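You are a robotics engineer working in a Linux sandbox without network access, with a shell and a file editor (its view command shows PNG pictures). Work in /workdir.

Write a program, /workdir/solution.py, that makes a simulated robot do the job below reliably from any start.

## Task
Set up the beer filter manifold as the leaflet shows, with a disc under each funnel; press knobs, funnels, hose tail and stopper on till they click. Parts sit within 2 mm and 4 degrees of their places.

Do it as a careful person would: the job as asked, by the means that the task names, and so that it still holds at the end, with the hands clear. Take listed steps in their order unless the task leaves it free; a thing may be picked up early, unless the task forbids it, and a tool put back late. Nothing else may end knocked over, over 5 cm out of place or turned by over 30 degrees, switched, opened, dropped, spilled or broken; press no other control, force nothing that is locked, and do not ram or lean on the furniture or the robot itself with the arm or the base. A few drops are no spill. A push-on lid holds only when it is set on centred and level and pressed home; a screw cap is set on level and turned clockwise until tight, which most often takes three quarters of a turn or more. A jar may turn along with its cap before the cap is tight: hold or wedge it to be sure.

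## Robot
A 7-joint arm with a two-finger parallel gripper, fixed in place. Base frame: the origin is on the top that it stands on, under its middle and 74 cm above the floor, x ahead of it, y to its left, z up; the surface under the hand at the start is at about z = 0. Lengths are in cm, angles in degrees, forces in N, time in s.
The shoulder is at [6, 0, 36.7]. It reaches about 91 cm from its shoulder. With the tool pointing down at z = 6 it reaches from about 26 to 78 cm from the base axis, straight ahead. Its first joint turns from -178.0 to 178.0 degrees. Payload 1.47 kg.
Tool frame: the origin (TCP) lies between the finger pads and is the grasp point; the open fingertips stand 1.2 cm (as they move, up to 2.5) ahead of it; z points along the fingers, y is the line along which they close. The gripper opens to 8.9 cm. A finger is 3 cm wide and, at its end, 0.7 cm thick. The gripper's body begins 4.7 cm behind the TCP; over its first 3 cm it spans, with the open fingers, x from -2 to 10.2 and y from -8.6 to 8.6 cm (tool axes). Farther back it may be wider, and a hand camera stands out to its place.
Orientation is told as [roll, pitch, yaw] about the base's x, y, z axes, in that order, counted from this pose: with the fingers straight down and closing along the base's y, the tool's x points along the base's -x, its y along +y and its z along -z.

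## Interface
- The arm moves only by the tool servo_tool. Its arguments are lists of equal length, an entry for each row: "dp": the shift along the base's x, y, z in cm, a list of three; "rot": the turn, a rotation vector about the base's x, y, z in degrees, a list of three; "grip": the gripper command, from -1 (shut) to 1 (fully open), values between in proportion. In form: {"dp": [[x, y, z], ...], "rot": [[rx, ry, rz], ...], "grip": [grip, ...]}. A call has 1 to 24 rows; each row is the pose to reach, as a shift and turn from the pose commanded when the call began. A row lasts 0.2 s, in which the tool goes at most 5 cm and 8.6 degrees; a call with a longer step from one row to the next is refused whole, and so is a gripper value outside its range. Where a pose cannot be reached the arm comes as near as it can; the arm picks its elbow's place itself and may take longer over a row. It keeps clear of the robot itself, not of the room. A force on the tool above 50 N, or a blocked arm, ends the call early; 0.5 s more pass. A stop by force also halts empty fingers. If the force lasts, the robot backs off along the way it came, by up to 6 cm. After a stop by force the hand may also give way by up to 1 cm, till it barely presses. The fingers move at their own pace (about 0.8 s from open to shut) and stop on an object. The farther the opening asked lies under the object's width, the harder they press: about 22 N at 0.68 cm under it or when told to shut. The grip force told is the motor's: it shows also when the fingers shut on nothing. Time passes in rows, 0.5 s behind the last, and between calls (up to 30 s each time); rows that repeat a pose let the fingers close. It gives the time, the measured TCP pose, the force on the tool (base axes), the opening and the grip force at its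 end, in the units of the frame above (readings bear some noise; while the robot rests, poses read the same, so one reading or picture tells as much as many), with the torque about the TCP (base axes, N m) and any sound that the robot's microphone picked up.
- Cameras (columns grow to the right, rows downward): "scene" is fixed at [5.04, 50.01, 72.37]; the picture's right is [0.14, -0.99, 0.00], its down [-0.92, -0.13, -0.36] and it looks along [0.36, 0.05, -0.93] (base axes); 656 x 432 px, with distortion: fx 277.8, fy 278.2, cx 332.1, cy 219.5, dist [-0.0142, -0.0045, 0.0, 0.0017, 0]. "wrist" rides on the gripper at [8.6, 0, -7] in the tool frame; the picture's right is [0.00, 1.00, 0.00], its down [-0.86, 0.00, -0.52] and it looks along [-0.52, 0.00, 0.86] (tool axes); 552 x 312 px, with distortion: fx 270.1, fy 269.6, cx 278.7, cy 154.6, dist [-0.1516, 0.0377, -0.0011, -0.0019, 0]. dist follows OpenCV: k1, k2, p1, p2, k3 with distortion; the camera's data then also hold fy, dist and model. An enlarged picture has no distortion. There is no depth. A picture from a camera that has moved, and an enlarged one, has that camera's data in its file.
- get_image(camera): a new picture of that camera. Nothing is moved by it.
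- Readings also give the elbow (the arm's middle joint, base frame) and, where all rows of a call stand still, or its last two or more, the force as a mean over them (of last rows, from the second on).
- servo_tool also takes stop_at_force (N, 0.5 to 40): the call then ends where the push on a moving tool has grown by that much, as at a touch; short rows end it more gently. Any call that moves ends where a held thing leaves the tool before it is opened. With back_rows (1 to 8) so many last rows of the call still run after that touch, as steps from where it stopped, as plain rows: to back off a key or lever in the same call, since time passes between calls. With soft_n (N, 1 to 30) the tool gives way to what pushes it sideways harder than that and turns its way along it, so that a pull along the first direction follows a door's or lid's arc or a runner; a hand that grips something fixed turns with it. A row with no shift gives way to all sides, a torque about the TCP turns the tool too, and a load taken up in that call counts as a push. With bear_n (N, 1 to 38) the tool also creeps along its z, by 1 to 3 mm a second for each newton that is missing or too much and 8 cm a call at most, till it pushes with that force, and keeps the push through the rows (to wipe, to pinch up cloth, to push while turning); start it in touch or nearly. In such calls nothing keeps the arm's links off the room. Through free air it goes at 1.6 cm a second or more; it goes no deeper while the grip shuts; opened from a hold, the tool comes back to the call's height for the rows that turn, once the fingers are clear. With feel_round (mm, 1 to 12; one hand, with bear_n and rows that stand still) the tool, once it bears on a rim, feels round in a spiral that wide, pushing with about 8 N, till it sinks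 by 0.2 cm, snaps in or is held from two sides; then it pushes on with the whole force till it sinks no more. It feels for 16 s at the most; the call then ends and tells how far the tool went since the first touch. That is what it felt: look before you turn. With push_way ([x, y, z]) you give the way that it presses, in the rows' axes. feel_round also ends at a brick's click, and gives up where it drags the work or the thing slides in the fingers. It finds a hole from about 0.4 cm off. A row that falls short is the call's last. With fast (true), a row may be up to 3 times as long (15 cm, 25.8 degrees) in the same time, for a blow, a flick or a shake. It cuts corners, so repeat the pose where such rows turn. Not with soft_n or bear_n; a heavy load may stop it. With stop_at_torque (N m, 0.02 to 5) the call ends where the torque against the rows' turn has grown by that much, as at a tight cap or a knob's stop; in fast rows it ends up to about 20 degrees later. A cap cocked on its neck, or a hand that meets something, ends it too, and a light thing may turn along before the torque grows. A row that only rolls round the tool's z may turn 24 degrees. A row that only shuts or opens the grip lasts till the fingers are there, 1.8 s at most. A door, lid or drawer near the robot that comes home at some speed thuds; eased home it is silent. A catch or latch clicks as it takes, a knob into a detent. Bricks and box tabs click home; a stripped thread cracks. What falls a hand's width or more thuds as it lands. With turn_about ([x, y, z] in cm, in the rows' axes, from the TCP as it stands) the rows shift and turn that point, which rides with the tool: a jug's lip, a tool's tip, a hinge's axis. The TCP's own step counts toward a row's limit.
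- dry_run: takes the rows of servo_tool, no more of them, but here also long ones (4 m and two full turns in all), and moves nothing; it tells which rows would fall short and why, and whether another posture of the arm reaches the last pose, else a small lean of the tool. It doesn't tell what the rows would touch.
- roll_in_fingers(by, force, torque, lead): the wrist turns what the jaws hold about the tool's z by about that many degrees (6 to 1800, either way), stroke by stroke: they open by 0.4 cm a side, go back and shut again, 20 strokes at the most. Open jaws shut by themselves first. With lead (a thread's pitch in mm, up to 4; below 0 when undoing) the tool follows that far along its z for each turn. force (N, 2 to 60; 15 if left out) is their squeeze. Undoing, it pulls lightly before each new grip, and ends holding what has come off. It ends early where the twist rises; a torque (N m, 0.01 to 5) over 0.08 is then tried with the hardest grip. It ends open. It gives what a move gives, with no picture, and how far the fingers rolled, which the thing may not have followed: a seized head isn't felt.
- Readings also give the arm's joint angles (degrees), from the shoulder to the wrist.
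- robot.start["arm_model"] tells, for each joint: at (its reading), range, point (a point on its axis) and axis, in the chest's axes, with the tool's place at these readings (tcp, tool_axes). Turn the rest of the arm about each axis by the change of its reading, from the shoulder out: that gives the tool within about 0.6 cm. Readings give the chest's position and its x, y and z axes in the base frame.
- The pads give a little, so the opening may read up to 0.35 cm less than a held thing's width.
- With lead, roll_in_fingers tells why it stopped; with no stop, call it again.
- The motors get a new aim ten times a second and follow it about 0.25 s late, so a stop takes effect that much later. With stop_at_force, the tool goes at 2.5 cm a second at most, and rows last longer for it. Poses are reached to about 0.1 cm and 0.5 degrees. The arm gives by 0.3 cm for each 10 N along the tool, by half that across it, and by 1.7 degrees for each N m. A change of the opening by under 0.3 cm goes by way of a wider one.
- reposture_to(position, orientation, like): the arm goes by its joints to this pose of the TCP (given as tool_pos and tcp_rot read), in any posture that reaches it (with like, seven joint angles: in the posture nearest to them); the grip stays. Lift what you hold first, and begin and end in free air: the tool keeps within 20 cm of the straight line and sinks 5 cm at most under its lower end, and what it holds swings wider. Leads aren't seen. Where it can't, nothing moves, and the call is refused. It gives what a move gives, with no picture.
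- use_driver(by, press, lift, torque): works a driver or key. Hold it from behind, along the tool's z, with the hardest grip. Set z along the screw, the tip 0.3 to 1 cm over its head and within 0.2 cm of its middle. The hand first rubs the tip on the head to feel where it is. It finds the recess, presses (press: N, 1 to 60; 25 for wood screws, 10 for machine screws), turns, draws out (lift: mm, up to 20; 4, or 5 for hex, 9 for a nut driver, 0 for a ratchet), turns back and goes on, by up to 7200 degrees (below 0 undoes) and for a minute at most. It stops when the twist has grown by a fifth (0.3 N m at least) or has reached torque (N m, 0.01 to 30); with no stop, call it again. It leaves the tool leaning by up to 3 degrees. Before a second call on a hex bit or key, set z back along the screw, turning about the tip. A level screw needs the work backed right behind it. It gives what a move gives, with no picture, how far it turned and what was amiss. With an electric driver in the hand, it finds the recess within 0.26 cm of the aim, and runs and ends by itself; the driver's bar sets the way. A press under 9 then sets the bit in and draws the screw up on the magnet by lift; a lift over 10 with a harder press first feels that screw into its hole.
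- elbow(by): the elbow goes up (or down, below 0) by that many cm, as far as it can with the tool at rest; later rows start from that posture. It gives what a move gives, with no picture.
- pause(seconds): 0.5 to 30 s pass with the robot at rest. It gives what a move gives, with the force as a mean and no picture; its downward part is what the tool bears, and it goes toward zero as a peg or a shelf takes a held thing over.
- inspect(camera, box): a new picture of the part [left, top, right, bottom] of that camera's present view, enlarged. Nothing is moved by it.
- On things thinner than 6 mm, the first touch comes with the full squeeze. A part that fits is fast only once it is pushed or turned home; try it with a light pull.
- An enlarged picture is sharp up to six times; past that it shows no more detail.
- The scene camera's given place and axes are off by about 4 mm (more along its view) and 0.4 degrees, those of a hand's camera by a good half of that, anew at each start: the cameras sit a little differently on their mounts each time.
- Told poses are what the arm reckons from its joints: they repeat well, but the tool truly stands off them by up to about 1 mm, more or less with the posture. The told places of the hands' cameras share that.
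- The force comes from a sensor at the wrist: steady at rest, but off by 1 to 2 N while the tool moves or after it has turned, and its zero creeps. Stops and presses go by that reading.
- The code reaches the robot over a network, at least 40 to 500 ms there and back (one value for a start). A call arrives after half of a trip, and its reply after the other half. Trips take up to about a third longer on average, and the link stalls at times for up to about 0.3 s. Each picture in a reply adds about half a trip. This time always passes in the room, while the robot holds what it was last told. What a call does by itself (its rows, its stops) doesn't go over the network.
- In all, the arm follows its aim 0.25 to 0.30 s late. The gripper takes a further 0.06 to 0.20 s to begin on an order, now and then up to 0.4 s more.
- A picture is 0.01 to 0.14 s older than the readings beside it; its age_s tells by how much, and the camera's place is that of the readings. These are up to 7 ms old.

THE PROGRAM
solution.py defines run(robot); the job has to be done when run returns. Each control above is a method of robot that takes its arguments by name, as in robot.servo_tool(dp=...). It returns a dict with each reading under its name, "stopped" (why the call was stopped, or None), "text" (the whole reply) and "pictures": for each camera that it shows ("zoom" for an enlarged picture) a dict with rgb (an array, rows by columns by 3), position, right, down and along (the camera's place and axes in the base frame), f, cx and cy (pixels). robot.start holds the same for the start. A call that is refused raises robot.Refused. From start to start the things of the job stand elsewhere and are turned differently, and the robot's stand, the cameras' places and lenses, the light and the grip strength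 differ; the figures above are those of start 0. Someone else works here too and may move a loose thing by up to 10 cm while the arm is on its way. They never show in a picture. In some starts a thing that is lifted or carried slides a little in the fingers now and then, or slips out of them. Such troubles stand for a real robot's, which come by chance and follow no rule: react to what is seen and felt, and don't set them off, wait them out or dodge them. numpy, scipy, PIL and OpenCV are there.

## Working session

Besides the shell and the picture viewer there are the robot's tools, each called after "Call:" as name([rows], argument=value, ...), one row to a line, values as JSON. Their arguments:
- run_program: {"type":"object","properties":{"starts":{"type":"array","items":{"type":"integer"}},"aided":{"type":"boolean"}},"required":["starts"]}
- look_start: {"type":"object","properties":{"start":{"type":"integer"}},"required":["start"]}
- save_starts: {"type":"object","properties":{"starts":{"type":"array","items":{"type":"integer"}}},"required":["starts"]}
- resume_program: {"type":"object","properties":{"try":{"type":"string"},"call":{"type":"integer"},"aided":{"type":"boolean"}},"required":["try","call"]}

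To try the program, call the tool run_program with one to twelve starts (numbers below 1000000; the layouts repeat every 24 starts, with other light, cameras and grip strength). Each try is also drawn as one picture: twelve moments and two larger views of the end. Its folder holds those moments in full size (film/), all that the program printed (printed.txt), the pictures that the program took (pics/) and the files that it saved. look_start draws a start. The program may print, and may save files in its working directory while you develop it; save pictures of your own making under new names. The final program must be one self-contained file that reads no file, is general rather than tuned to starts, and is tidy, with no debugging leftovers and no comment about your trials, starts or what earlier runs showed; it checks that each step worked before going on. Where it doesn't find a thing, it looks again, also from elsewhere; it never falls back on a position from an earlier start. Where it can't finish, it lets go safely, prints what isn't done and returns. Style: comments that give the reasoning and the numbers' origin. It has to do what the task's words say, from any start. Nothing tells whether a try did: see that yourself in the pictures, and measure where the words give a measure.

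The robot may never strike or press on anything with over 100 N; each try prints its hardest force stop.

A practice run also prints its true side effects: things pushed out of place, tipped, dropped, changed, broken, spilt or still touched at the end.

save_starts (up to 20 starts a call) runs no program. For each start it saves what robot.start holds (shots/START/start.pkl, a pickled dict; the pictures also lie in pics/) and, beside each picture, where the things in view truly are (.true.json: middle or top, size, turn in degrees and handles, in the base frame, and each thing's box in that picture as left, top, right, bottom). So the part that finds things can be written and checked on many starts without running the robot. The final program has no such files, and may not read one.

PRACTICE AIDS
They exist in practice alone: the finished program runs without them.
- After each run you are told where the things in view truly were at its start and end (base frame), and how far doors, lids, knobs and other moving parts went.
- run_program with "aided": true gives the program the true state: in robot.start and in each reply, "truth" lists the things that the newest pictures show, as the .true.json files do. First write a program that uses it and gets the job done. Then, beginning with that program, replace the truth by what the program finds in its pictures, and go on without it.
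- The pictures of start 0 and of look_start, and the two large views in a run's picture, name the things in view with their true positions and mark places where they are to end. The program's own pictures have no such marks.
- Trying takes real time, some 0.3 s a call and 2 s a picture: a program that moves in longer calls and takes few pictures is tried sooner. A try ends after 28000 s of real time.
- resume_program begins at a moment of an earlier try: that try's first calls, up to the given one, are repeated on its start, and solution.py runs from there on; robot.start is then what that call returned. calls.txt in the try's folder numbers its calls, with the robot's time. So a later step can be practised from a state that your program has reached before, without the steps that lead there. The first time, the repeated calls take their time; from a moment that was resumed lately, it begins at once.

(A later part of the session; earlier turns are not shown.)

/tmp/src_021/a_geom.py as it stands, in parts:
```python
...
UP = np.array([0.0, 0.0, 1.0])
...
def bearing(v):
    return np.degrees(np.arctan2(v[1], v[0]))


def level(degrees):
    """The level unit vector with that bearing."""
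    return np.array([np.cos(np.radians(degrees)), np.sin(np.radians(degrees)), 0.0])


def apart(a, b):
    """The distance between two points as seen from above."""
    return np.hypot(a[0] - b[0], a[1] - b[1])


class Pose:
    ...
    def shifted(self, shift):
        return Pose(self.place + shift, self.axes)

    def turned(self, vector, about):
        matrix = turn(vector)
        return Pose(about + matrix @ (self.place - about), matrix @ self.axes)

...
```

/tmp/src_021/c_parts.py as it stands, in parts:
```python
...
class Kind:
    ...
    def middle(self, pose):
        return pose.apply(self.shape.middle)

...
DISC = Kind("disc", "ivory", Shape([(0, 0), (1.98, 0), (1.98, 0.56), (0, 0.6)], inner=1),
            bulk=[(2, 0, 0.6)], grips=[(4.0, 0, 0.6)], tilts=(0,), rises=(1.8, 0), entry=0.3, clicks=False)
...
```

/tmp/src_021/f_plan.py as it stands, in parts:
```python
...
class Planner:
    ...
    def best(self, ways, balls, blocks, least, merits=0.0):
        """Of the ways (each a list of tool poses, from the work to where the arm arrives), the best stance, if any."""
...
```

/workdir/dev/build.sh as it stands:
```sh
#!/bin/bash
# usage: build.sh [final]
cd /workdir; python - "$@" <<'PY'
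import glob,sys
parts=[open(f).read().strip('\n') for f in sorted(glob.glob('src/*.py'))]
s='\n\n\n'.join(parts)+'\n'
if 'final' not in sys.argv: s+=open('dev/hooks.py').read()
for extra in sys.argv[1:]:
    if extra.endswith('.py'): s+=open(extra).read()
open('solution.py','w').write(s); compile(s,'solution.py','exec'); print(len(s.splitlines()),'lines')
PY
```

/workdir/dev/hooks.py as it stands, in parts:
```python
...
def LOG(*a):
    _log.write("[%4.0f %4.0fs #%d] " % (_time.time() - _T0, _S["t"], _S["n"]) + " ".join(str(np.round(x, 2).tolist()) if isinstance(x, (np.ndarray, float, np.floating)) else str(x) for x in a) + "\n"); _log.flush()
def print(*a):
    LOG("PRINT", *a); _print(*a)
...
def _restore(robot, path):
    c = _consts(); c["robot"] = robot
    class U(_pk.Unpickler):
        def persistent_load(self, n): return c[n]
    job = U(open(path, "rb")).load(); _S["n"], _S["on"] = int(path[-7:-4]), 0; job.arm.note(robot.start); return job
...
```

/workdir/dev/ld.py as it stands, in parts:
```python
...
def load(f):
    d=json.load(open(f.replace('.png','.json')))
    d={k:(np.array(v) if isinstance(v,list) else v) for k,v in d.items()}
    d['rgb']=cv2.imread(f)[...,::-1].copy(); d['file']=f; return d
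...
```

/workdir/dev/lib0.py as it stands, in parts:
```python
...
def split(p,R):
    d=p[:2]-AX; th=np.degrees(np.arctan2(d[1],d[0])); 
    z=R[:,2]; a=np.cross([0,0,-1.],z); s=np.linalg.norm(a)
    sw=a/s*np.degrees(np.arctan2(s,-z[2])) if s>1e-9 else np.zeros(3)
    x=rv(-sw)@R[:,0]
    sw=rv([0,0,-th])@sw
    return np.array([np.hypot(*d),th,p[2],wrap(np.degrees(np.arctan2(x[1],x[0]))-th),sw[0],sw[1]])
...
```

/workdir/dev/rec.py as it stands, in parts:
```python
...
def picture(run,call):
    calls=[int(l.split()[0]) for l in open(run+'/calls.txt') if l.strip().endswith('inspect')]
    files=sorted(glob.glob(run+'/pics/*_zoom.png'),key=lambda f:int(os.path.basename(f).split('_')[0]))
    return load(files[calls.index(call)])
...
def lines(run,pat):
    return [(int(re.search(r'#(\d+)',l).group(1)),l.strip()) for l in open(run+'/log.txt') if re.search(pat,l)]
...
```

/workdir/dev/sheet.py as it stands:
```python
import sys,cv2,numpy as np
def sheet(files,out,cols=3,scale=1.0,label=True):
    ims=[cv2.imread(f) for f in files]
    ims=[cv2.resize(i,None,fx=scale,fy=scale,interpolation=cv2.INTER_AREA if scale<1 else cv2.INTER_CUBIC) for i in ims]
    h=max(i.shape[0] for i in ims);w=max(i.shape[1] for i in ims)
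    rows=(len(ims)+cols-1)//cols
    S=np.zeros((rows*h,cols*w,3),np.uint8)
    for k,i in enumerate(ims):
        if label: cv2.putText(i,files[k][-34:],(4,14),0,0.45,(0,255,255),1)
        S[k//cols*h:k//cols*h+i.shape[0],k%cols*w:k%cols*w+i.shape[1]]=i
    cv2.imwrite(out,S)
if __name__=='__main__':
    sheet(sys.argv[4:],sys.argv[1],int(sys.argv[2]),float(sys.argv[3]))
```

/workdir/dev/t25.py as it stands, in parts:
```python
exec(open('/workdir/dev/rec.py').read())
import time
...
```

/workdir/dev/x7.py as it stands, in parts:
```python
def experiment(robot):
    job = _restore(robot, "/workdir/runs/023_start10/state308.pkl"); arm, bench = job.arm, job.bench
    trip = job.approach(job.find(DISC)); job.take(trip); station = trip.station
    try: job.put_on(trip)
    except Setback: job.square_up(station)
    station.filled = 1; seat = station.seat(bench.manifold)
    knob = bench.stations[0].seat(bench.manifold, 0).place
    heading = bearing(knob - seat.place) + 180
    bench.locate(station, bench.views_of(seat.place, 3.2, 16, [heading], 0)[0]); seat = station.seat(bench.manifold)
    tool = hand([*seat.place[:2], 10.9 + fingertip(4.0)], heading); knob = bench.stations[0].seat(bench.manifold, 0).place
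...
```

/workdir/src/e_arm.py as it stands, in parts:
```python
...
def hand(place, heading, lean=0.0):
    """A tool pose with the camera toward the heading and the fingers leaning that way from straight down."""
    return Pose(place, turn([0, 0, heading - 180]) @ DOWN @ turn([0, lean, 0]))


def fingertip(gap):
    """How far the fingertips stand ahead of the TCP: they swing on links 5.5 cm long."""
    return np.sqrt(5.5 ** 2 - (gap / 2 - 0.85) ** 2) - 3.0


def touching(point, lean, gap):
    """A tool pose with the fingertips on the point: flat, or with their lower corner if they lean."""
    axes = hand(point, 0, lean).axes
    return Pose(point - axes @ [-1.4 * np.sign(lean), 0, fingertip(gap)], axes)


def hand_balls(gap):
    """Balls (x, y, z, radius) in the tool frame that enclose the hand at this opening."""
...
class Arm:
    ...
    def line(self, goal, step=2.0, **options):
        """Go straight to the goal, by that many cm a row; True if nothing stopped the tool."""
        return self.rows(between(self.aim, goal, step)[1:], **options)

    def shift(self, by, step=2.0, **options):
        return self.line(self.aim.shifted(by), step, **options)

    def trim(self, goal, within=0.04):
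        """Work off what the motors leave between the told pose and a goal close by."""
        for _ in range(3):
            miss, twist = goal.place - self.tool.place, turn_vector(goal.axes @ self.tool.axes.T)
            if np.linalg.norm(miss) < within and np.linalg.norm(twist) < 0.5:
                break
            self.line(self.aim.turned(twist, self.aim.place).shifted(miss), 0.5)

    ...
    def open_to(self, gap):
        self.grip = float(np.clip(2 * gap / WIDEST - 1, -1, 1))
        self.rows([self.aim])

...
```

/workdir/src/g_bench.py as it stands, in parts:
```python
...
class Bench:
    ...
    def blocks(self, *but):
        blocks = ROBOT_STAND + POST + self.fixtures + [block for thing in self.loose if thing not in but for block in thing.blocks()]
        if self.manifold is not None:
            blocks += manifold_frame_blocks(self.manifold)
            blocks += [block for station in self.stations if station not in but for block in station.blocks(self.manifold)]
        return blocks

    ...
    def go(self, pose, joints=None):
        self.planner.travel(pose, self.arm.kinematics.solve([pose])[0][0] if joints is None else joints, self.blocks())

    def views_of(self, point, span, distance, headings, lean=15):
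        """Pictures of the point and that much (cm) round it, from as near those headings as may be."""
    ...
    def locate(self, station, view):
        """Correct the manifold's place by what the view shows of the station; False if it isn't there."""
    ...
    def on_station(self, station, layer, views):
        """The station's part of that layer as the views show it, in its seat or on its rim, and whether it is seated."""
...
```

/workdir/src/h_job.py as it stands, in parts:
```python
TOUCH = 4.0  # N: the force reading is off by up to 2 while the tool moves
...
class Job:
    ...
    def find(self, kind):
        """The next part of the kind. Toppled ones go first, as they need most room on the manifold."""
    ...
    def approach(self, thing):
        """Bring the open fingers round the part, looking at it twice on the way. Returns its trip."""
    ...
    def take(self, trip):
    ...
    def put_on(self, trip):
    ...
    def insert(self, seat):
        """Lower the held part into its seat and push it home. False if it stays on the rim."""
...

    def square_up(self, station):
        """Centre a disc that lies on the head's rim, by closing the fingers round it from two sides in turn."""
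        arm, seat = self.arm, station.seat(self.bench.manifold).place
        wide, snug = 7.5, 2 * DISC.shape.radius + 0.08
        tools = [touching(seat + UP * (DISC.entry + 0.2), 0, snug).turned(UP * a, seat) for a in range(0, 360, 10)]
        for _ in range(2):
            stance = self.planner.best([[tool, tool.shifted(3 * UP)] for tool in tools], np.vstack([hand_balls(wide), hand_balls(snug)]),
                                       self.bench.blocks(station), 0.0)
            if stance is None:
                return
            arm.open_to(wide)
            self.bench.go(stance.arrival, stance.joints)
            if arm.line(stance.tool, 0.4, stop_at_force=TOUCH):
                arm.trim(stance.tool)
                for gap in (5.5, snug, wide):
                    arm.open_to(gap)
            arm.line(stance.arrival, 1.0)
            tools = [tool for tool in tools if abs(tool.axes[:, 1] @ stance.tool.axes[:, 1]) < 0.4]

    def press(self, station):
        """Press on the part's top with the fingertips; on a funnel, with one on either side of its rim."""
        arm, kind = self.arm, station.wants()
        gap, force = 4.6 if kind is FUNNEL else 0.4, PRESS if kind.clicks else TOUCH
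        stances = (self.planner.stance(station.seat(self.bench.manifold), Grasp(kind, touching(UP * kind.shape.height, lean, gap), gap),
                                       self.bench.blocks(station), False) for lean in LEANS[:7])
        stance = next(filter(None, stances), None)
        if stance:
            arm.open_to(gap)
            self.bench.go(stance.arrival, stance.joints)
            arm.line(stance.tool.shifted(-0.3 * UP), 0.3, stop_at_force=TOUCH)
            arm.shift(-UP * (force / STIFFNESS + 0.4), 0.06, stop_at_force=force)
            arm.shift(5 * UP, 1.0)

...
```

Call:
resume_program(try="023_start10", call=308)

```text
start 10: the program ran to its end; ended at 2184 s after 1337 calls; force stops 0; side effects: none; picture: runs/029_start10/film.png
truly, at the start (base frame, cm): filter manifold middle [31.7, 2.4, 4.1], turned -91.0 degrees; filter head middle [44.9, -41.7, 2.7], turned -111.0 degrees; sintered disc middle [26.6, -24.7, 2.1], turned -74.0 degrees; funnel lid middle [24.8, 32.5, 1.4], turned -100.0 degrees; filter head middle [12.6, -26.1, 3.7], turned -64.0 degrees; sintered disc middle [28.9, -32.3, 2.1], turned -74.0 degrees; funnel lid middle [45.4, 18.7, 1.4], turned -127.0 degrees; filter head middle [11.9, -43.5, 2.7], turned -136.0 degrees; sintered disc middle [31.1, -40.0, 2.1], turned -74.0 degrees; funnel lid middle [35.4, 37.7, 1.4], turned -86.0 degrees; filter funnel middle [45.3, 6.5, 3.4], turned 21.0 degrees; valve knob middle [17.8, 30.6, 1.0], turned -109.0 degrees; filter funnel middle [18.9, 23.5, 3.4], turned -48.0 degrees; valve knob middle [23.9, 41.3, 1.0], turned -117.0 degrees; filter funnel middle [11.8, 47.7, 3.4], turned -142.0 degrees; valve knob middle [42.3, 44.5, 1.0], turned 175.0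 degrees
truly, at the end (base frame, cm): filter manifold middle [31.6, 2.5, 4.1], turned -91.0 degrees; filter head middle [31.9, 2.4, 8.3], turned -84.0 degrees; sintered disc middle [31.9, 11.9, 10.9], turned -11.0 degrees; funnel lid middle [24.8, 32.5, 1.4], turned -100.0 degrees; filter head middle [31.9, 12.0, 8.3], turned -102.0 degrees; funnel lid middle [45.4, 18.7, 1.4], turned -127.0 degrees; filter head middle [31.7, -7.1, 8.3], turned -101.0 degrees; sintered disc middle [31.1, -40.0, 2.1], turned -74.0 degrees; funnel lid middle [35.4, 37.7, 1.4], turned -86.0 degrees; filter funnel middle [45.3, 6.5, 3.4], turned 21.0 degrees; valve knob middle [26.7, 12.0, 5.8], turned -38.0 degrees; filter funnel middle [19.0, 16.3, 3.4], turned -54.0 degrees; valve knob middle [26.6, 2.5, 5.8], turned 143.0 degrees; filter funnel middle [11.8, 47.7, 3.4], turned -142.0 degrees; valve knob middle [26.5, -7.0, 5.8], turned 139.0 degrees; hose tail middle [31.6, -13.0, 7.5], turned 159.0 degrees
```

```bash
cd /workdir; d=$(ls -d runs/0* | tail -1); grep -E "axes|RESULT|AFTER|GRIP|Error|Trace|STOP" $d/log.txt | cut -c18-150
```

```text
 axes [-0.67, 0.0, 0.74]
 RESULT q dx 0 False [-0.1, 0.09, 0.0] tilt 3.7 score 0.79
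 AFTER 0 True 0.8 0.38
 RESULT t dx 0 False [-0.08, 0.03, 0.0] tilt 5.9 score 0.87
 AFTER 0 True 0.95 0.42
 RESULT s dx 0 True [-0.12, -0.02, 0.0] tilt 1.11 score 0.93
 RESULT q dx 0.08 True [-0.02, -0.0, 0.0] tilt 0.32 score 0.86
 RESULT t dx -0.08 True [0.0, -0.01, 0.0] tilt 0.42 score 0.86
 RESULT s dx -0.08 True [-0.03, 0.09, 0.0] tilt 0.57 score 0.9
 RESULT q dx 0.16 True [-0.08, -0.07, 0.0] tilt 1.26 score 0.93
 RESULT t dx 0.16 True [0.03, -0.07, 0.0] tilt 0.46 score 0.91
 RESULT s dx -0.16 True [-0.06, 0.05, 0.0] tilt 1.09 score 0.87
 RESULT q dx 0 True [-0.06, 0.07, 0.0] tilt 1.06 score 0.85
 RESULT t dx 0 True [-0.13, 0.08, 0.0] tilt 0.96 score 0.86
 RESULT s dx 0 True [-0.19, 0.03, 0.0] tilt 0.49 score 0.87
 RESULT q dx -0.08 True [-0.24, -0.01, 0.0] tilt 0.64 score 0.9
 RESULT t dx 0.08 False [0.24, 0.03, 0.0] tilt 3.76 score 0.67
 AFTER 0 True 0.95 0.21
 RESULT s dx -0.08 True [-0.13, 0.03, 0.0] tilt 1.52 score 0.94
 RESULT q dx -0.16 True [-0.16, -0.04, 0.0] tilt 0.68 score 0.92
 RESULT t dx 0.16 True [0.04, -0.03, 0.0] tilt 0.29 score 0.82
 RESULT s dx 0.16 True [-0.05, 0.05, 0.0] tilt 0.96 score 0.91
 RESULT q dx 0 True [0.0, 0.0, 0.0] tilt 0.56 score 0.92
 RESULT t dx 0 True [-0.17, 0.02, 0.0] tilt 0.56 score 0.9
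 RESULT s dx 0 True [-0.21, 0.02, 0.0] tilt 0.62 score 0.88
 RESULT q dx 0.08 True [-0.04, -0.02, 0.0] tilt 0.32 score 0.86
 RESULT t dx 0.08 True [-0.11, 0.03, 0.0] tilt 0.86 score 0.92
] RESULT s dx 0.08 True [-0.07, 0.07, 0.0] tilt 0.94 score 0.85
] RESULT q dx 0.16 False [0.24, -0.04, 0.0] tilt 4.69 score 0.72
] AFTER 0 True 0.92 0.43
] RESULT t dx -0.16 True [0.0, 0.03, 0.0] tilt 0.33 score 0.95
] RESULT s dx -0.16 False [0.64, 0.05, 0.0] tilt 7.38 score 0.7
] AFTER 0 True 0.77 1.55
] RESULT q dx 0 True [-0.07, -0.08, 0.0] tilt 1.54 score 0.9
] RESULT t dx 0 True [-0.14, 0.02, 0.0] tilt 0.99 score 0.91
] RESULT s dx 0 True [-0.02, 0.01, 0.0] tilt 1.19 score 0.82
] RESULT q dx -0.08 True [-0.13, -0.03, 0.0] tilt 0.61 score 0.9
] RESULT t dx -0.08 True [0.03, -0.08, 0.0] tilt 0.32 score 0.86
] RESULT s dx 0.08 True [-0.09, 0.0, 0.0] tilt 1.33 score 0.92
] RESULT q dx -0.16 False [-0.14, 0.1, 0.0] tilt 4.02 score 0.79
] AFTER 0 True 0.87 0.23
] RESULT t dx -0.16 True [-0.03, -0.06, 0.0] tilt 0.22 score 0.87
] RESULT s dx -0.16 False [-0.2, 0.02, 0.0] tilt 3.4 score 0.78
] AFTER 0 True 0.85 0.24
] RESULT q dx 0 True [0.01, 0.12, 0.0] tilt 0.51 score 0.91
] RESULT t dx 0 True [-0.02, 0.07, 0.0] tilt 0.67 score 0.92
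] RESULT s dx 0 True [-0.09, -0.05, 0.0] tilt 0.76 score 0.92
] RESULT q dx -0.08 False [-0.14, 0.1, 0.0] tilt 3.77 score 0.81
] AFTER 0 True 0.93 0.2
] RESULT t dx -0.08 False [0.26, 0.01, 0.0] tilt 1.28 score 0.85
] AFTER 0 True 0.88 0.49
] RESULT s dx 0.08 True [0.0, -0.02, 0.0] tilt 0.45 score 0.83
] RESULT q dx -0.16 True [-0.14, -0.0, 0.0] tilt 0.05 score 0.93
] RESULT t dx -0.16 True [-0.06, 0.01, 0.0] tilt 0.11 score 0.84
] RESULT s dx -0.16 True [-0.12, 0.04, 0.0] tilt 1.13 score 0.92
```

```bash
cd /workdir && d=runs/029_start10; F=$(grep "RESULT" $d/log.txt | grep False | sed -E 's/.*#([0-9]+)\].*/\1/'); T=$(grep "RESULT" $d/log.txt | grep True | grep -E "\[-0.(19|2)" | sed -E 's/.*#([0-9]+)\].*/\1/'); echo $F / $T; python dev/sheet.py /tmp/s1.jpg 3 0.9 $(for n in $F $T; do printf "$d/m%03d_checkdisc.jpg " $n; done)
```

```text
383 429 739 1026 1095 1287 1359 1476 1526 / 691 714 928
```

View /tmp/s1.jpg

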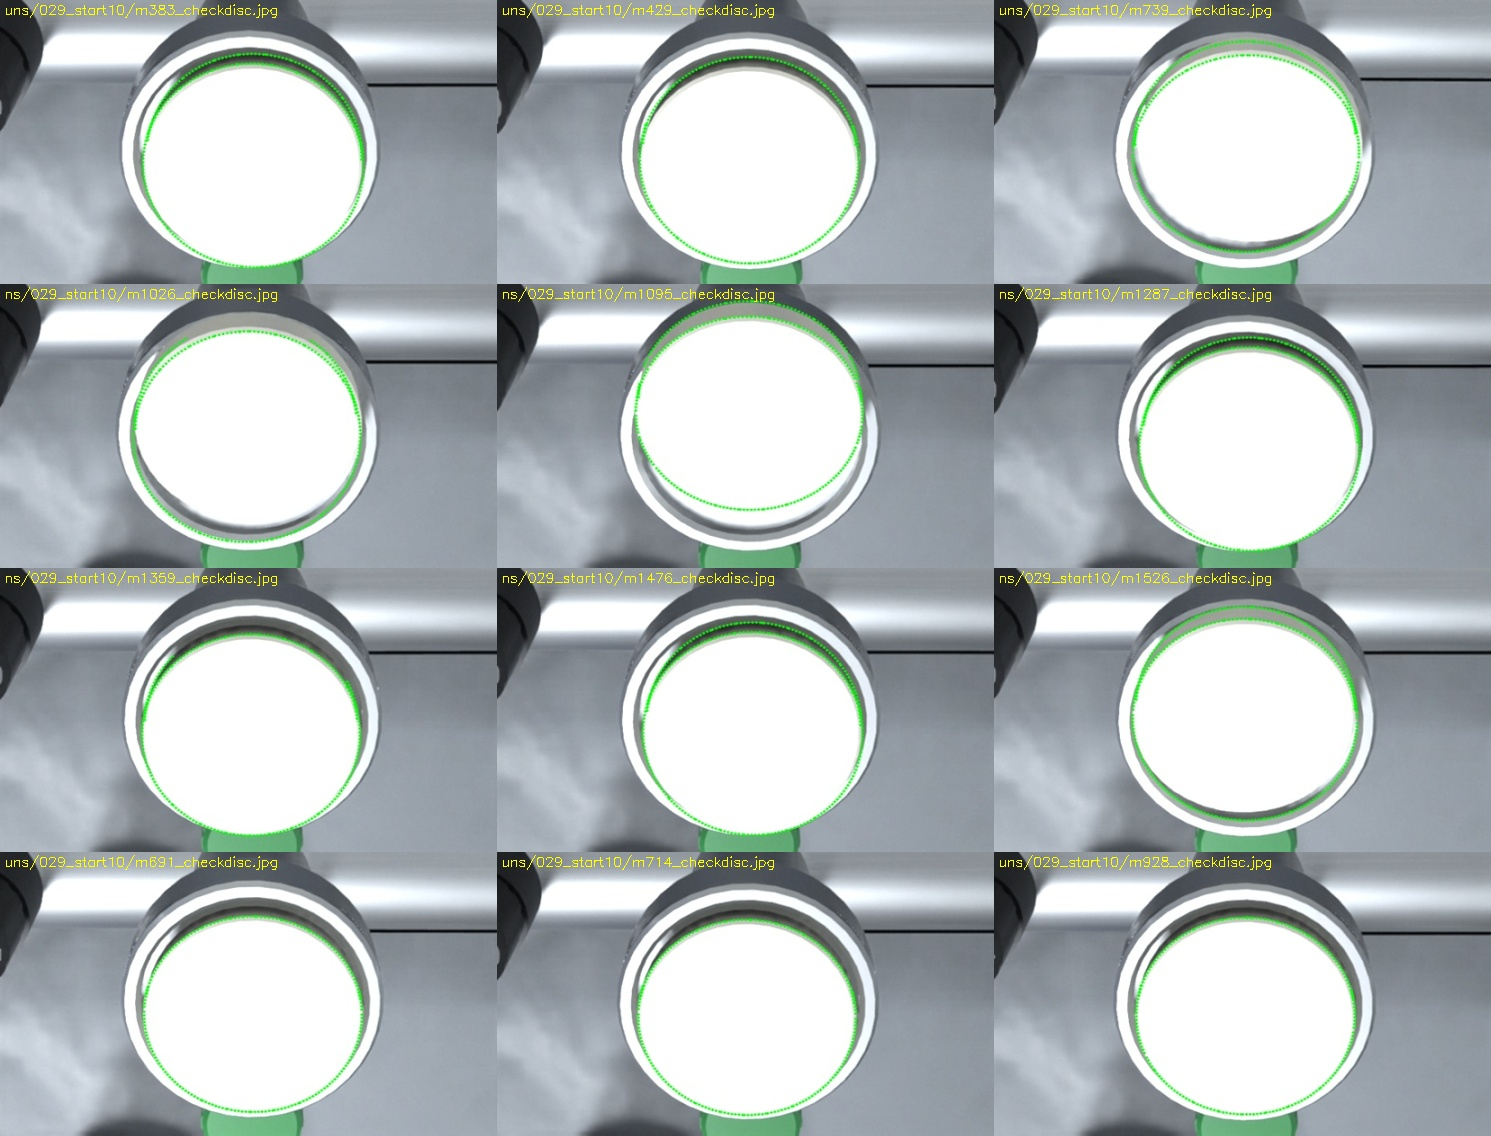

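```bash
cd /workdir && d=runs/029_start10; ls $d/pics | head -5; grep "RESULT" $d/log.txt | sed -E 's/.*#([0-9]+)\] RESULT/\1/' | cut -c1-75 | head -24; grep inspect $d/calls.txt | sed -n 1,200p | awk '$1>370 && $1<520' | tr '\n' ';'; ls $d/pics | grep png | sed -n 1,30p | tr '\n' ' '
```

```text
1015_zoom.json
1015_zoom.png
1040_zoom.json
1040_zoom.png
1065_zoom.json
383 q dx 0 False [-0.1, 0.09, 0.0] tilt 3.7 score 0.79
429 t dx 0 False [-0.08, 0.03, 0.0] tilt 5.9 score 0.87
477 s dx 0 True [-0.12, -0.02, 0.0] tilt 1.11 score 0.93
501 q dx 0.08 True [-0.02, -0.0, 0.0] tilt 0.32 score 0.86
526 t dx -0.08 True [0.0, -0.01, 0.0] tilt 0.42 score 0.86
551 s dx -0.08 True [-0.03, 0.09, 0.0] tilt 0.57 score 0.9
571 q dx 0.16 True [-0.08, -0.07, 0.0] tilt 1.26 score 0.93
596 t dx 0.16 True [0.03, -0.07, 0.0] tilt 0.46 score 0.91
619 s dx -0.16 True [-0.06, 0.05, 0.0] tilt 1.09 score 0.87
642 q dx 0 True [-0.06, 0.07, 0.0] tilt 1.06 score 0.85
667 t dx 0 True [-0.13, 0.08, 0.0] tilt 0.96 score 0.86
691 s dx 0 True [-0.19, 0.03, 0.0] tilt 0.49 score 0.87
714 q dx -0.08 True [-0.24, -0.01, 0.0] tilt 0.64 score 0.9
739 t dx 0.08 False [0.24, 0.03, 0.0] tilt 3.76 score 0.67
786 s dx -0.08 True [-0.13, 0.03, 0.0] tilt 1.52 score 0.94
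810 q dx -0.16 True [-0.16, -0.04, 0.0] tilt 0.68 score 0.92
832 t dx 0.16 True [0.04, -0.03, 0.0] tilt 0.29 score 0.82
857 s dx 0.16 True [-0.05, 0.05, 0.0] tilt 0.96 score 0.91
881 q dx 0 True [0.0, 0.0, 0.0] tilt 0.56 score 0.92
906 t dx 0 True [-0.17, 0.02, 0.0] tilt 0.56 score 0.9
928 s dx 0 True [-0.21, 0.02, 0.0] tilt 0.62 score 0.88
952 q dx 0.08 True [-0.04, -0.02, 0.0] tilt 0.32 score 0.86
977 t dx 0.08 True [-0.11, 0.03, 0.0] tilt 0.86 score 0.92
1002 s dx 0.08 True [-0.07, 0.07, 0.0] tilt 0.94 score 0.85
384 508.2 s inspect;407 537.6 s inspect;410 541.2 s inspect;430 570.5 s inspect;453 598.5 s inspect;457 606.1 s inspect;478 638.3 s inspect;502 667.7 s inspect;1015_zoom.png 1040_zoom.png 1065_zoom.png 1090_zoom.png 1110_zoom.png 1114_zoom.png 1137_zoom.png 1160_zoom.png 1184_zoom.png 1188_zoom.png 1213_zoom.png 1239_zoom.png 1263_zoom.png 1285_zoom.png 1308_zoom.png 1333_zoom.png 1355_zoom.png 1378_zoom.png 1382_zoom.png 1403_zoom.png 1428_zoom.png 1449_zoom.png 1453_zoom.png 1477_zoom.png 1499_zoom.png 1525_zoom.png 1547_zoom.png 1567_zoom.png 1571_zoom.png 1598_zoom.png 
```

```bash
cd /workdir && cat dev/rec.py; sed -n 75,167p src/b_view.py
```

```text
"""recorded views of a run, by call number, with the Job state of that step"""
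import sys,glob,re,pickle,os
sys.path.insert(0,'/workdir/dev'); from ld import load
for _f in sorted(glob.glob('/workdir/src/[a-h]*.py')): exec(compile(open(_f).read(),_f,'exec'))
def toldof(p): return Pose(p['position'],np.array([p[k] for k in ('right','down','along')]).T)
def picture(run,call):
    calls=[int(l.split()[0]) for l in open(run+'/calls.txt') if l.strip().endswith('inspect')]
    files=sorted(glob.glob(run+'/pics/*_zoom.png'),key=lambda f:int(os.path.basename(f).split('_')[0]))
    return load(files[calls.index(call)])
def state(run,call):
    f=max((f for f in glob.glob(run+'/state*.pkl') if int(re.findall(r'\d+',f)[-1])<call),key=lambda f:int(re.findall(r'\d+',f)[-1]))
    g=globals(); c={n:v for n,v in g.items() if isinstance(v,(Kind,Shape,Block)) or isinstance(v,type)}
    c.update({"shape"+k.name:k.shape for k in KINDS}); c.update({"stand%d"%i:b for i,b in enumerate(ROBOT_STAND)}); c['robot']=None
    class U(pickle.Unpickler):
        def persistent_load(self,n): return c[n]
    return U(open(f,'rb')).load()
def view_at(run,call,gap):
    job=state(run,call); p=picture(run,call); told=toldof(p); tool=told@job.arm.mount.inverse()
    job.arm.tool,job.arm.gap=tool,gap
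    return job,View(p,told,job.arm.rig,finger_screens(tool,gap))
def lines(run,pat):
    return [(int(re.search(r'#(\d+)',l).group(1)),l.strip()) for l in open(run+'/log.txt') if re.search(pat,l)]
def marked(view,pieces,screens=(),text=''):
    im=np.ascontiguousarray(np.clip(view.picture["rgb"][...,::-1]*1.15,0,255).astype(np.uint8))
    for p in Outline(view,pieces,screens).pixels: cv2.circle(im,tuple((p*16).astype(int).tolist()),14,(0,255,0),-1,cv2.LINE_AA,4)
    cv2.putText(im,text,(4,300),0,0.55,(0,0,255),2); return im
def grid_sheet(ims,cols,out='/tmp/a.png',k=1.0):
    ims=[cv2.resize(i,(int(552*k),int(312*k)),interpolation=cv2.INTER_AREA) for i in ims]; ims=ims+[ims[0]*0]*(-len(ims)%cols)
    cv2.imwrite(out,np.vstack([np.hstack(ims[i:i+cols]) for i in range(0,len(ims),cols)]))
    def sees(self, points, screens=()):
        """Which of the points show, with none of the screens ((shape, pose) pairs) in the way?"""
        seen, eye = self.shows(points), self.camera.place
        for shape, pose in [*self.screens, *screens]:
            if seen.any():
                seen[seen] = ~shape.hides(pose.local(points[seen]), pose.local(eye))
        return seen

    def margin(self, point):
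        """How far (pixels) the point lies inside the picture's border."""
        pixel = self.pixels(point)
        return min(*pixel, *(self.valid.shape[::-1] - pixel))


def sample(image, pixels):
    """The image's values at fractional pixels; 0 outside it."""
    pixels = np.asarray(pixels, np.float32)
    if pixels.size == 0:
        return np.zeros(pixels.shape[:-1] + image.shape[2:], image.dtype)
    grid = pixels if pixels.ndim == 3 else pixels.reshape(-1, 1, 2)
    return cv2.remap(image, np.ascontiguousarray(grid), None, cv2.INTER_LINEAR).reshape(pixels.shape[:-1] + image.shape[2:])


def edge_field(dx, dy, grain):
    """Edge directions as doubled angles (so their sign drops out): length 1 for a sharp edge, 0 for grain and shading."""
    xx, yy, xy = (dx * dx).sum(2), (dy * dy).sum(2), (dx * dy).sum(2)
    # Shading keeps its slope when it is blurred; an edge loses most of it.
    kept = (dx * cv2.GaussianBlur(dx, (0, 0), 3.5) + dy * cv2.GaussianBlur(dy, (0, 0), 3.5)).sum(2) / (xx + yy + 1e-6)
    return np.dstack([xx - yy, 2 * xy]) * (np.clip(3.5 * (1 - kept), 0, 1) / (xx + yy + (3 * grain) ** 2))[..., None]


class Outline:
    """The edges that a view should show of the pieces ((shape, pose) pairs), as a point every few pixels."""

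    def __init__(self, view, pieces, screens=(), spacing=4.0):
        eye, found = view.camera.place, []
        for shape, pose in pieces:
            points, tangents, weights = np.zeros((0, 3)), np.zeros((0, 3)), np.zeros(0)
            if view.margin(pose.apply(shape.middle)) > -1.5 * shape.bound * view.scale(pose.place):
                points, tangents, weights = shape.edges(pose.local(eye), spacing / view.scale(pose.place))
            points, tangents = pose.apply(points), tangents @ pose.axes.T
            seen = view.sees(points, [other for other in [*pieces, *screens] if other[1] is not pose])
            found.append((points[seen], tangents[seen], weights[seen]))
        self.points, tangents, self.weights = (np.concatenate(column) for column in zip(*found))
        self.view, self.pixels = view, view.pixels(self.points)
        across_x, across_y = unit(view.pixels(self.points + 0.01 * tangents) - self.pixels).T[::-1] * [[-1], [1]]
        self.normals = np.c_[across_x, across_y]
        self.doubled = np.c_[across_x ** 2 - across_y ** 2, 2 * across_x * across_y]

    def support(self):
        """The weighted sum of how well the picture's edges follow it: 1 a point if perfectly, 0 by chance."""
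        return float((sample(self.view.field, self.pixels) * self.doubled).sum(1) @ self.weights)


class EdgeSearch:
    """The picture's edges within reach (pixels) of each point of an outline, measured along its normal."""

    def __init__(self, outline, reach):
        view, normals, seen = outline.view, outline.normals, outline.view.camera.local(outline.points)
        steps = np.arange(-reach, reach + 0.1, 0.5)
        grid = outline.pixels[:, None] + steps[:, None] * normals[:, None]
        dx, dy = (sample(slope, grid) for slope in view.slopes)
        slope = np.linalg.norm(dx * normals[:, None, :1] + dy * normals[:, None, 1:], axis=2)
        before, here, after = slope[:, :-2], slope[:, 1:-1], slope[:, 2:]
        self.offsets = steps[1:-1] + 0.25 * np.clip((after - before) / np.maximum(2 * here - before - after, 1e-6), -2, 2)
        strength = np.maximum((sample(view.field, grid[:, 1:-1]) * outline.doubled[:, None]).sum(2), 0)
        self.strength = strength ** 2 * ((here > before) & (here >= after))
        # How many pixels each point moves along its normal for a shift of 1 cm in the room.
        rates = np.c_[normals, -(normals * seen[:, :2]).sum(1) / seen[:, 2]] * view.f / seen[:, 2:]
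        self.rates, self.points, self.weights = rates @ view.camera.axes.T, outline.points, outline.weights

    def motion(self, about, axes=np.eye(3)):
        """The same for shifts along the axes (cm) and turns round them (degrees), as six columns."""
        return np.c_[self.rates @ axes, np.radians(np.cross(self.points - about, self.rates) @ axes)]


def settle(searches, rates, spreads, blurs, so_far=0.0):
    """The change of the unknowns that lays the outlines on the picture's edges.

    Each point is drawn to the edges near it, with a range (blurs, pixels) that shrinks step by step,
    so that it ends on one edge or lets go. Spreads are the unknowns' expected sizes.
    """
    offsets, strength, trust = (np.concatenate([getattr(s, name) for s in searches]) for name in ("offsets", "strength", "weights"))
    change, stiffness = np.zeros(rates.shape[1]), 4 / np.asarray(spreads, float) ** 2
    for blur in np.repeat(blurs, 3):
        pull = strength * np.exp(-0.5 * ((offsets - (rates @ change)[:, None]) / blur) ** 2)
        total = pull.sum(1)
        aims, weights = (pull * offsets).sum(1) / (total + 1e-9), np.sqrt(trust) * total / (total + 0.2) / blur ** 2
        change = np.linalg.solve((rates.T * weights) @ rates + np.diag(stiffness),
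                                 rates.T @ (weights * aims) - stiffness * so_far)
    return change
```

```bash
cd /workdir && cat > dev/t26.py <<'E'
exec(open('/workdir/dev/rec.py').read())
run='runs/029_start10'; ims=[]
for n in [526,881,596,477,667,691,714,928,383,429,1359,1476]:
    p=picture(run,n+1); im=np.ascontiguousarray(p['rgb'][...,::-1]).copy()
    print(n,np.median(p['rgb'][150:220,240:310].reshape(-1,3),0))
    im=cv2.resize(im[10:312,110:440],None,fx=1.15,fy=1.15); cv2.putText(im,str(n),(4,20),0,0.6,(0,0,255),2); ims.append(im)
cv2.imwrite('/tmp/a.png',np.vstack([np.hstack(ims[i:i+4]) for i in (0,4,8)]))
E
python dev/t26.py
```

```text
Traceback (most recent call last):
  File "/workdir/dev/t26.py", line 4, in <module>
    p=picture(run,n+1); im=np.ascontiguousarray(p['rgb'][...,::-1]).copy()
  File "<string>", line 9, in picture
IndexError: list index out of range
```

View /tmp/a.png

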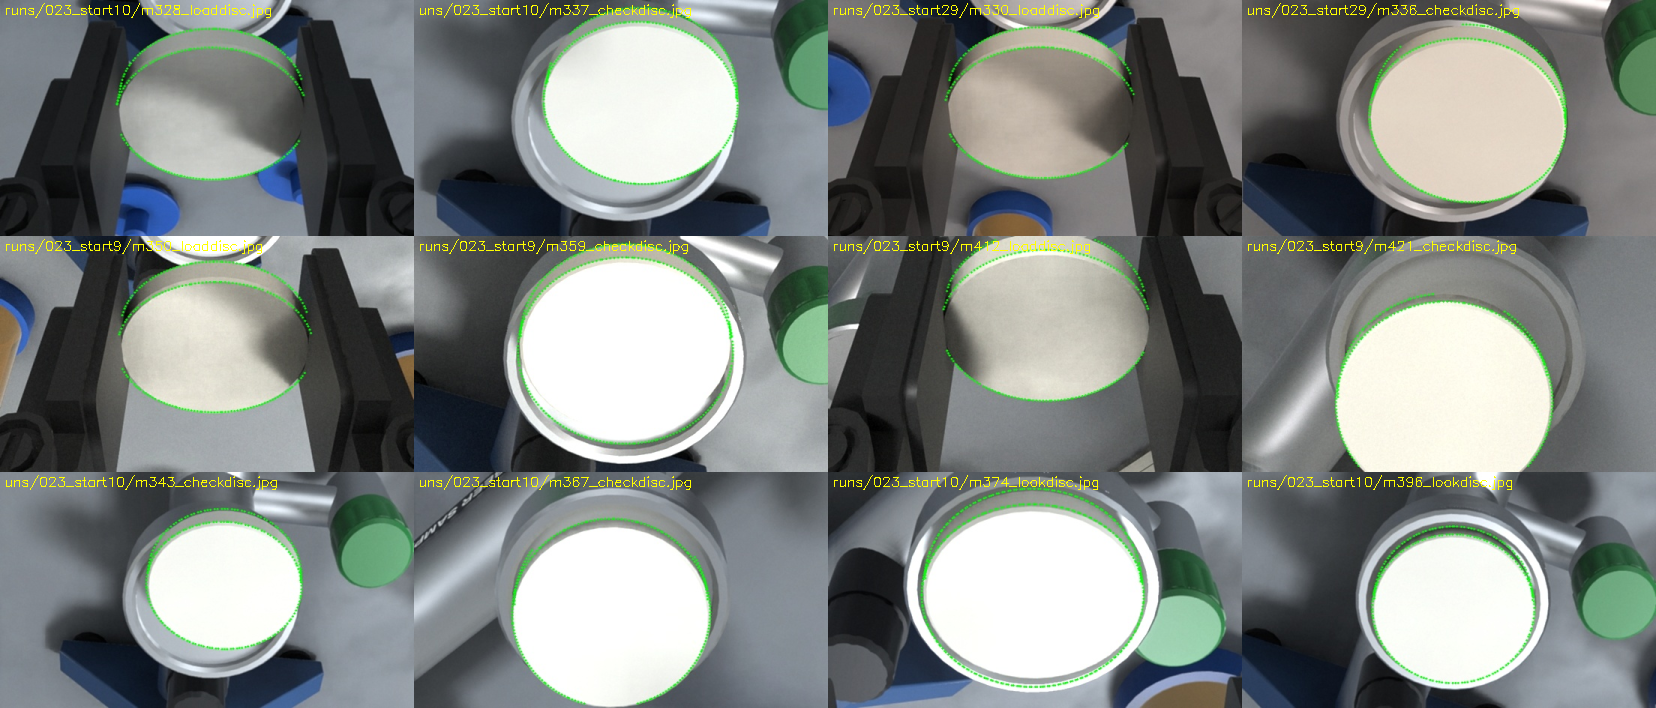

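```bash
cd /workdir && sed -i 's/return load(files\[calls.index(call)\])/return load(files[calls.index(call)-len(calls)])/' dev/rec.py && python dev/t26.py
```

```text
526 [184. 186. 182.]
881 [183. 185. 180.]
596 [203. 205. 200.]
477 [203. 206. 200.]
667 [209. 211. 206.]
691 [223. 226. 220.]
714 [206. 208. 203.]
928 [207. 210. 204.]
383 [213. 216. 210.]
429 [217. 219. 214.]
1359 [211. 213. 208.]
1476 [206. 208. 203.]
```

View /tmp/a.png

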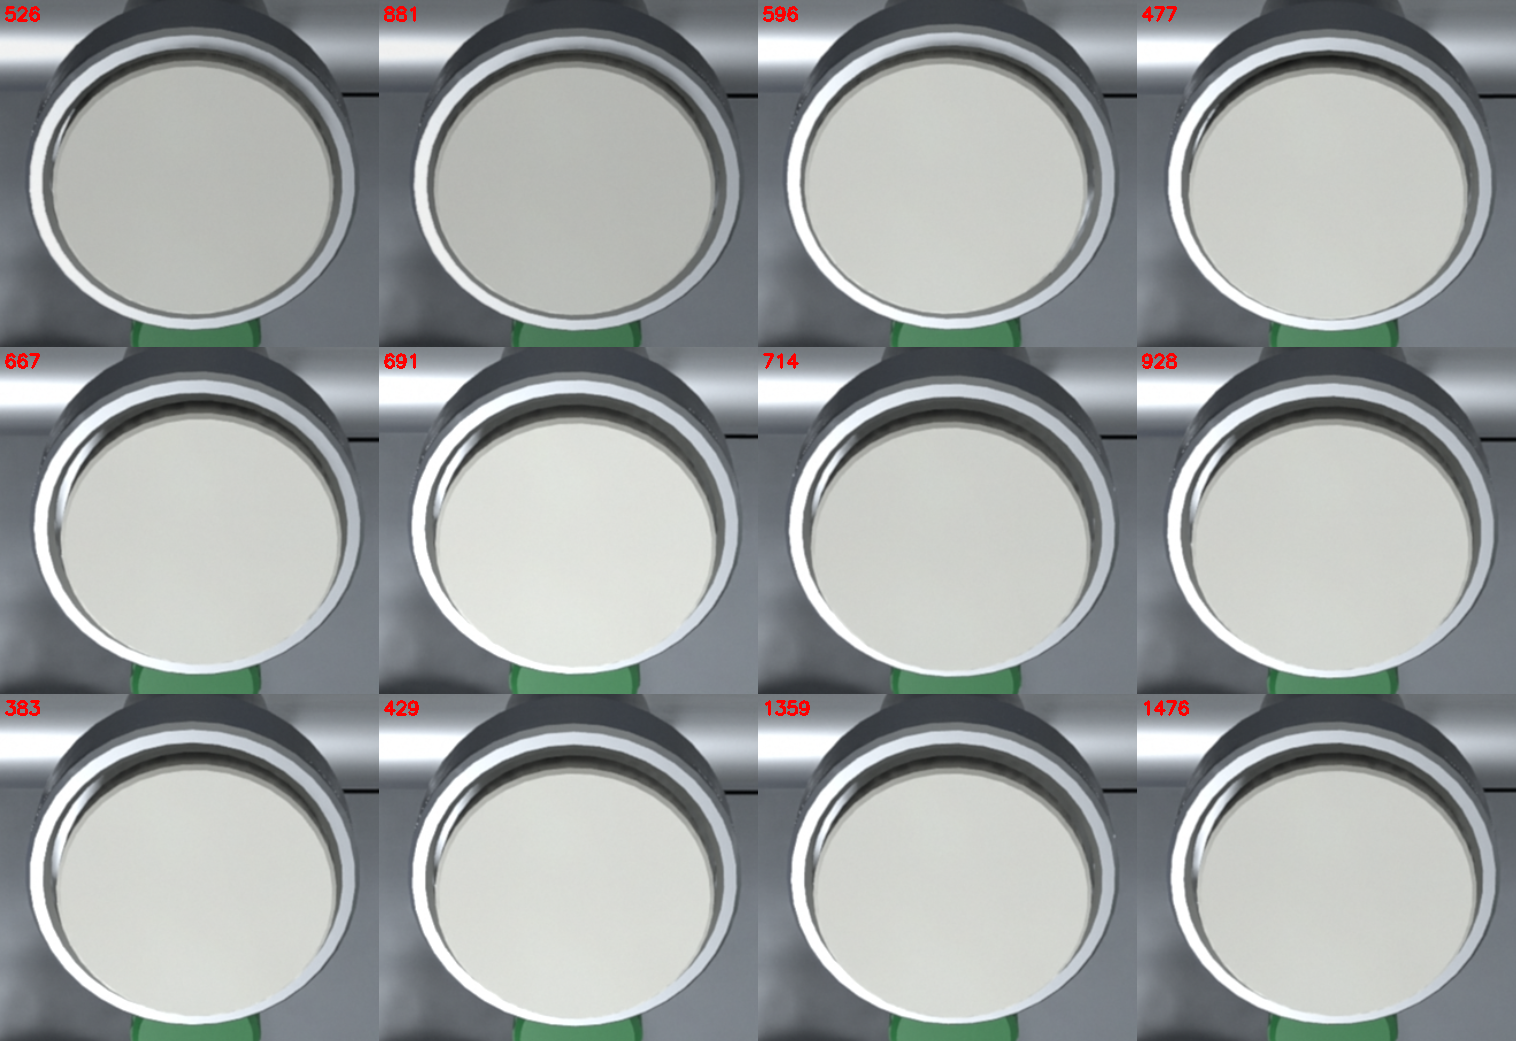

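```bash
cd /workdir && f=$(ls shots/*/pics/*.true.json | head -1); python - <<E
import json
d=json.load(open("$f")); d=d if isinstance(d,list) else d.get('things',d)
for t in d:
    if 'disc' in str(t): print(t); break
E
cat > dev/t26.py <<'E'
exec(open('/workdir/dev/rec.py').read())
run='runs/029_start10'; ims=[]
calls=[int(l.split()[0]) for l in open(run+'/calls.txt') if l.strip().endswith('inspect')]
for n,l in lines(run,'AFTER'):
  i=calls.index(n+1)
  for c in calls[i-1:i+1]:
    p=picture(run,c); im=np.ascontiguousarray(p['rgb'][...,::-1]).copy()
    im=cv2.resize(im[30:290,130:420],None,fx=0.9,fy=0.9); cv2.putText(im,str(c),(4,20),0,0.6,(0,0,255),2); ims.append(im)
cv2.imwrite('/tmp/a.png',np.vstack([np.hstack(ims[i:i+6]) for i in (0,6,12)]))
E
python dev/t26.py
```

```text
{'name': 'sintered disc', 'centre': [26.0, -3.2, 2.1], 'size': [4.0, 4.0, 0.6], 'yaw': -89.0, 'tilt': 0, 'foot_top_z': [1.8, 2.4], 'box': [541, 264, 558, 280]}
```

View /tmp/a.png

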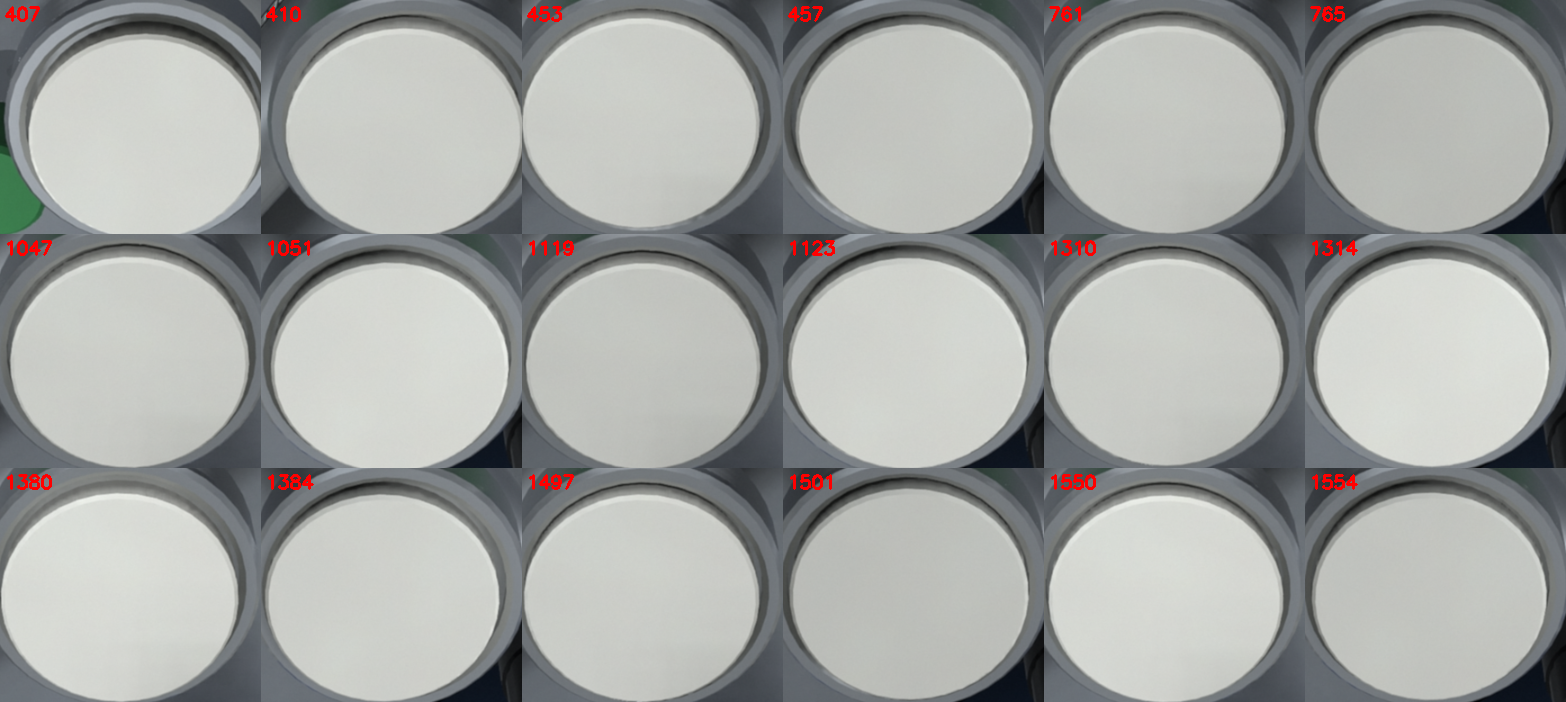

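```bash
cd /workdir && python - <<'E'
import sys; sys.path.insert(0,'dev'); from sub import sub
s=open('src/h_job.py').read()
old=s[s.index('    def square_up'):s.index('    def press(')]
new='''    def square_up(self, station):
        """Nudge a disc that may have come to rest on its head's rim or chamfer into the recess, from four sides."""
        arm, point = self.arm, station.seat(self.bench.manifold).place + UP * (DISC.entry + 0.17)
        wide, snug = 7.6, 4.4
        tools = [touching(point, 0, snug).turned(UP * a, point) for a in range(0, 360, 10)]
        for _ in range(2):
            stance = self.planner.best([[tool, tool.shifted(3 * UP)] for tool in tools], np.vstack([hand_balls(wide), hand_balls(snug)]),
                                       self.bench.blocks(station), 0.0)
            if stance is None:
                return
            arm.open_to(wide)
            self.bench.go(stance.arrival, stance.joints)
            for gap in (6.0, snug):
                # The fingertips swing down as they close.
                if not arm.line(stance.tool.shifted(UP * (fingertip(gap) - fingertip(snug))), 0.4, stop_at_force=TOUCH):
                    break
                arm.open_to(gap)
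            else:
                # Each pad in turn goes as far as would put the disc against the recess's other wall.
                for side in (1, -1):
                    arm.trim(stance.tool.shifted(side * (snug / 2 - 1.93) * stance.tool.axes[:, 1]))
                arm.open_to(6.0)
            arm.line(stance.arrival, 1.0)
            tools = [tool for tool in tools if abs(tool.axes[:, 1] @ stance.tool.axes[:, 1]) < 0.4]

'''
sub('h_job.py',(old,new))
E
cat > dev/x8.py <<'E'
def TRUE(seat):
    ts = _S.get("truth") or []
    near = lambda name: min((t for t in ts if name in t["name"]), key=lambda t: apart(t["centre"], seat.place), default=None)
    d, h = near("disc"), near("head")
    if not d or not h: return "none"
    return "TRUE tilt %s z %s off %s headtilt %s" % (d["tilt"], d["foot_top_z"], (np.array(d["centre"]) - h["centre"])[:2].round(1).tolist(), h["tilt"])
def looks(job, station, what, heading):
    seat = station.seat(job.bench.manifold, 1)
    views = job.bench.views_of(DISC.middle(seat), 3.2, 18, [heading, heading + 180], lean=-15)
    t, ok = job.bench.on_station(station, 1, views); LOG(what, ok, t.score, t.tilt, TRUE(seat))
def experiment(robot):
    job = _restore(robot, "/workdir/runs/023_start10/state308.pkl"); arm, bench = job.arm, job.bench
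    trip = job.approach(job.find(DISC)); job.take(trip); station = trip.station
    try: job.put_on(trip)
    except Setback: pass
    station.filled = 1; job.square_up(station); rng = np.random.default_rng(2)
    for rep in range(16):
        heading = rng.uniform(0, 360); seat = station.seat(bench.manifold)
        bench.locate(station, bench.views_of(seat.place, 3.2, 16, [heading], 0)[0]); seat = station.seat(bench.manifold)
        heading = bearing(arm.tool.axes[:, 1]) + 90
        tool = hand([*seat.place[:2], 10.9 + fingertip(4.0)], heading)
        arm.open_to(4.6); bench.go(tool.shifted(4 * UP))
        arm.line(tool.shifted(0.5 * UP), 1.5); arm.trim(tool.shifted(0.4 * UP)); arm.open_to(4.3); arm.shift(-0.6 * UP, 0.15, stop_at_force=3); arm.open_to(0)
        if abs(arm.gap - 4) > 0.3: LOG("NO GRIP", arm.gap); return
        off = [0.2, 0.3, 0.6, 1.2][rep % 4] * level(rng.uniform(0, 360))
        arm.shift(0.6 * UP, 0.5); arm.line(tool.shifted(0.45 * UP + off), 0.5); arm.trim(tool.shifted(0.45 * UP + off)); arm.open_to(5.3); arm.shift(6 * UP, 2)
        looks(job, station, "BEFORE %s" % off[:2].round(2).tolist(), heading)
        job.square_up(station)
        looks(job, station, "AFTER", heading)
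E
dev/build.sh dev/x8.py
```

```text
1865 lines
```

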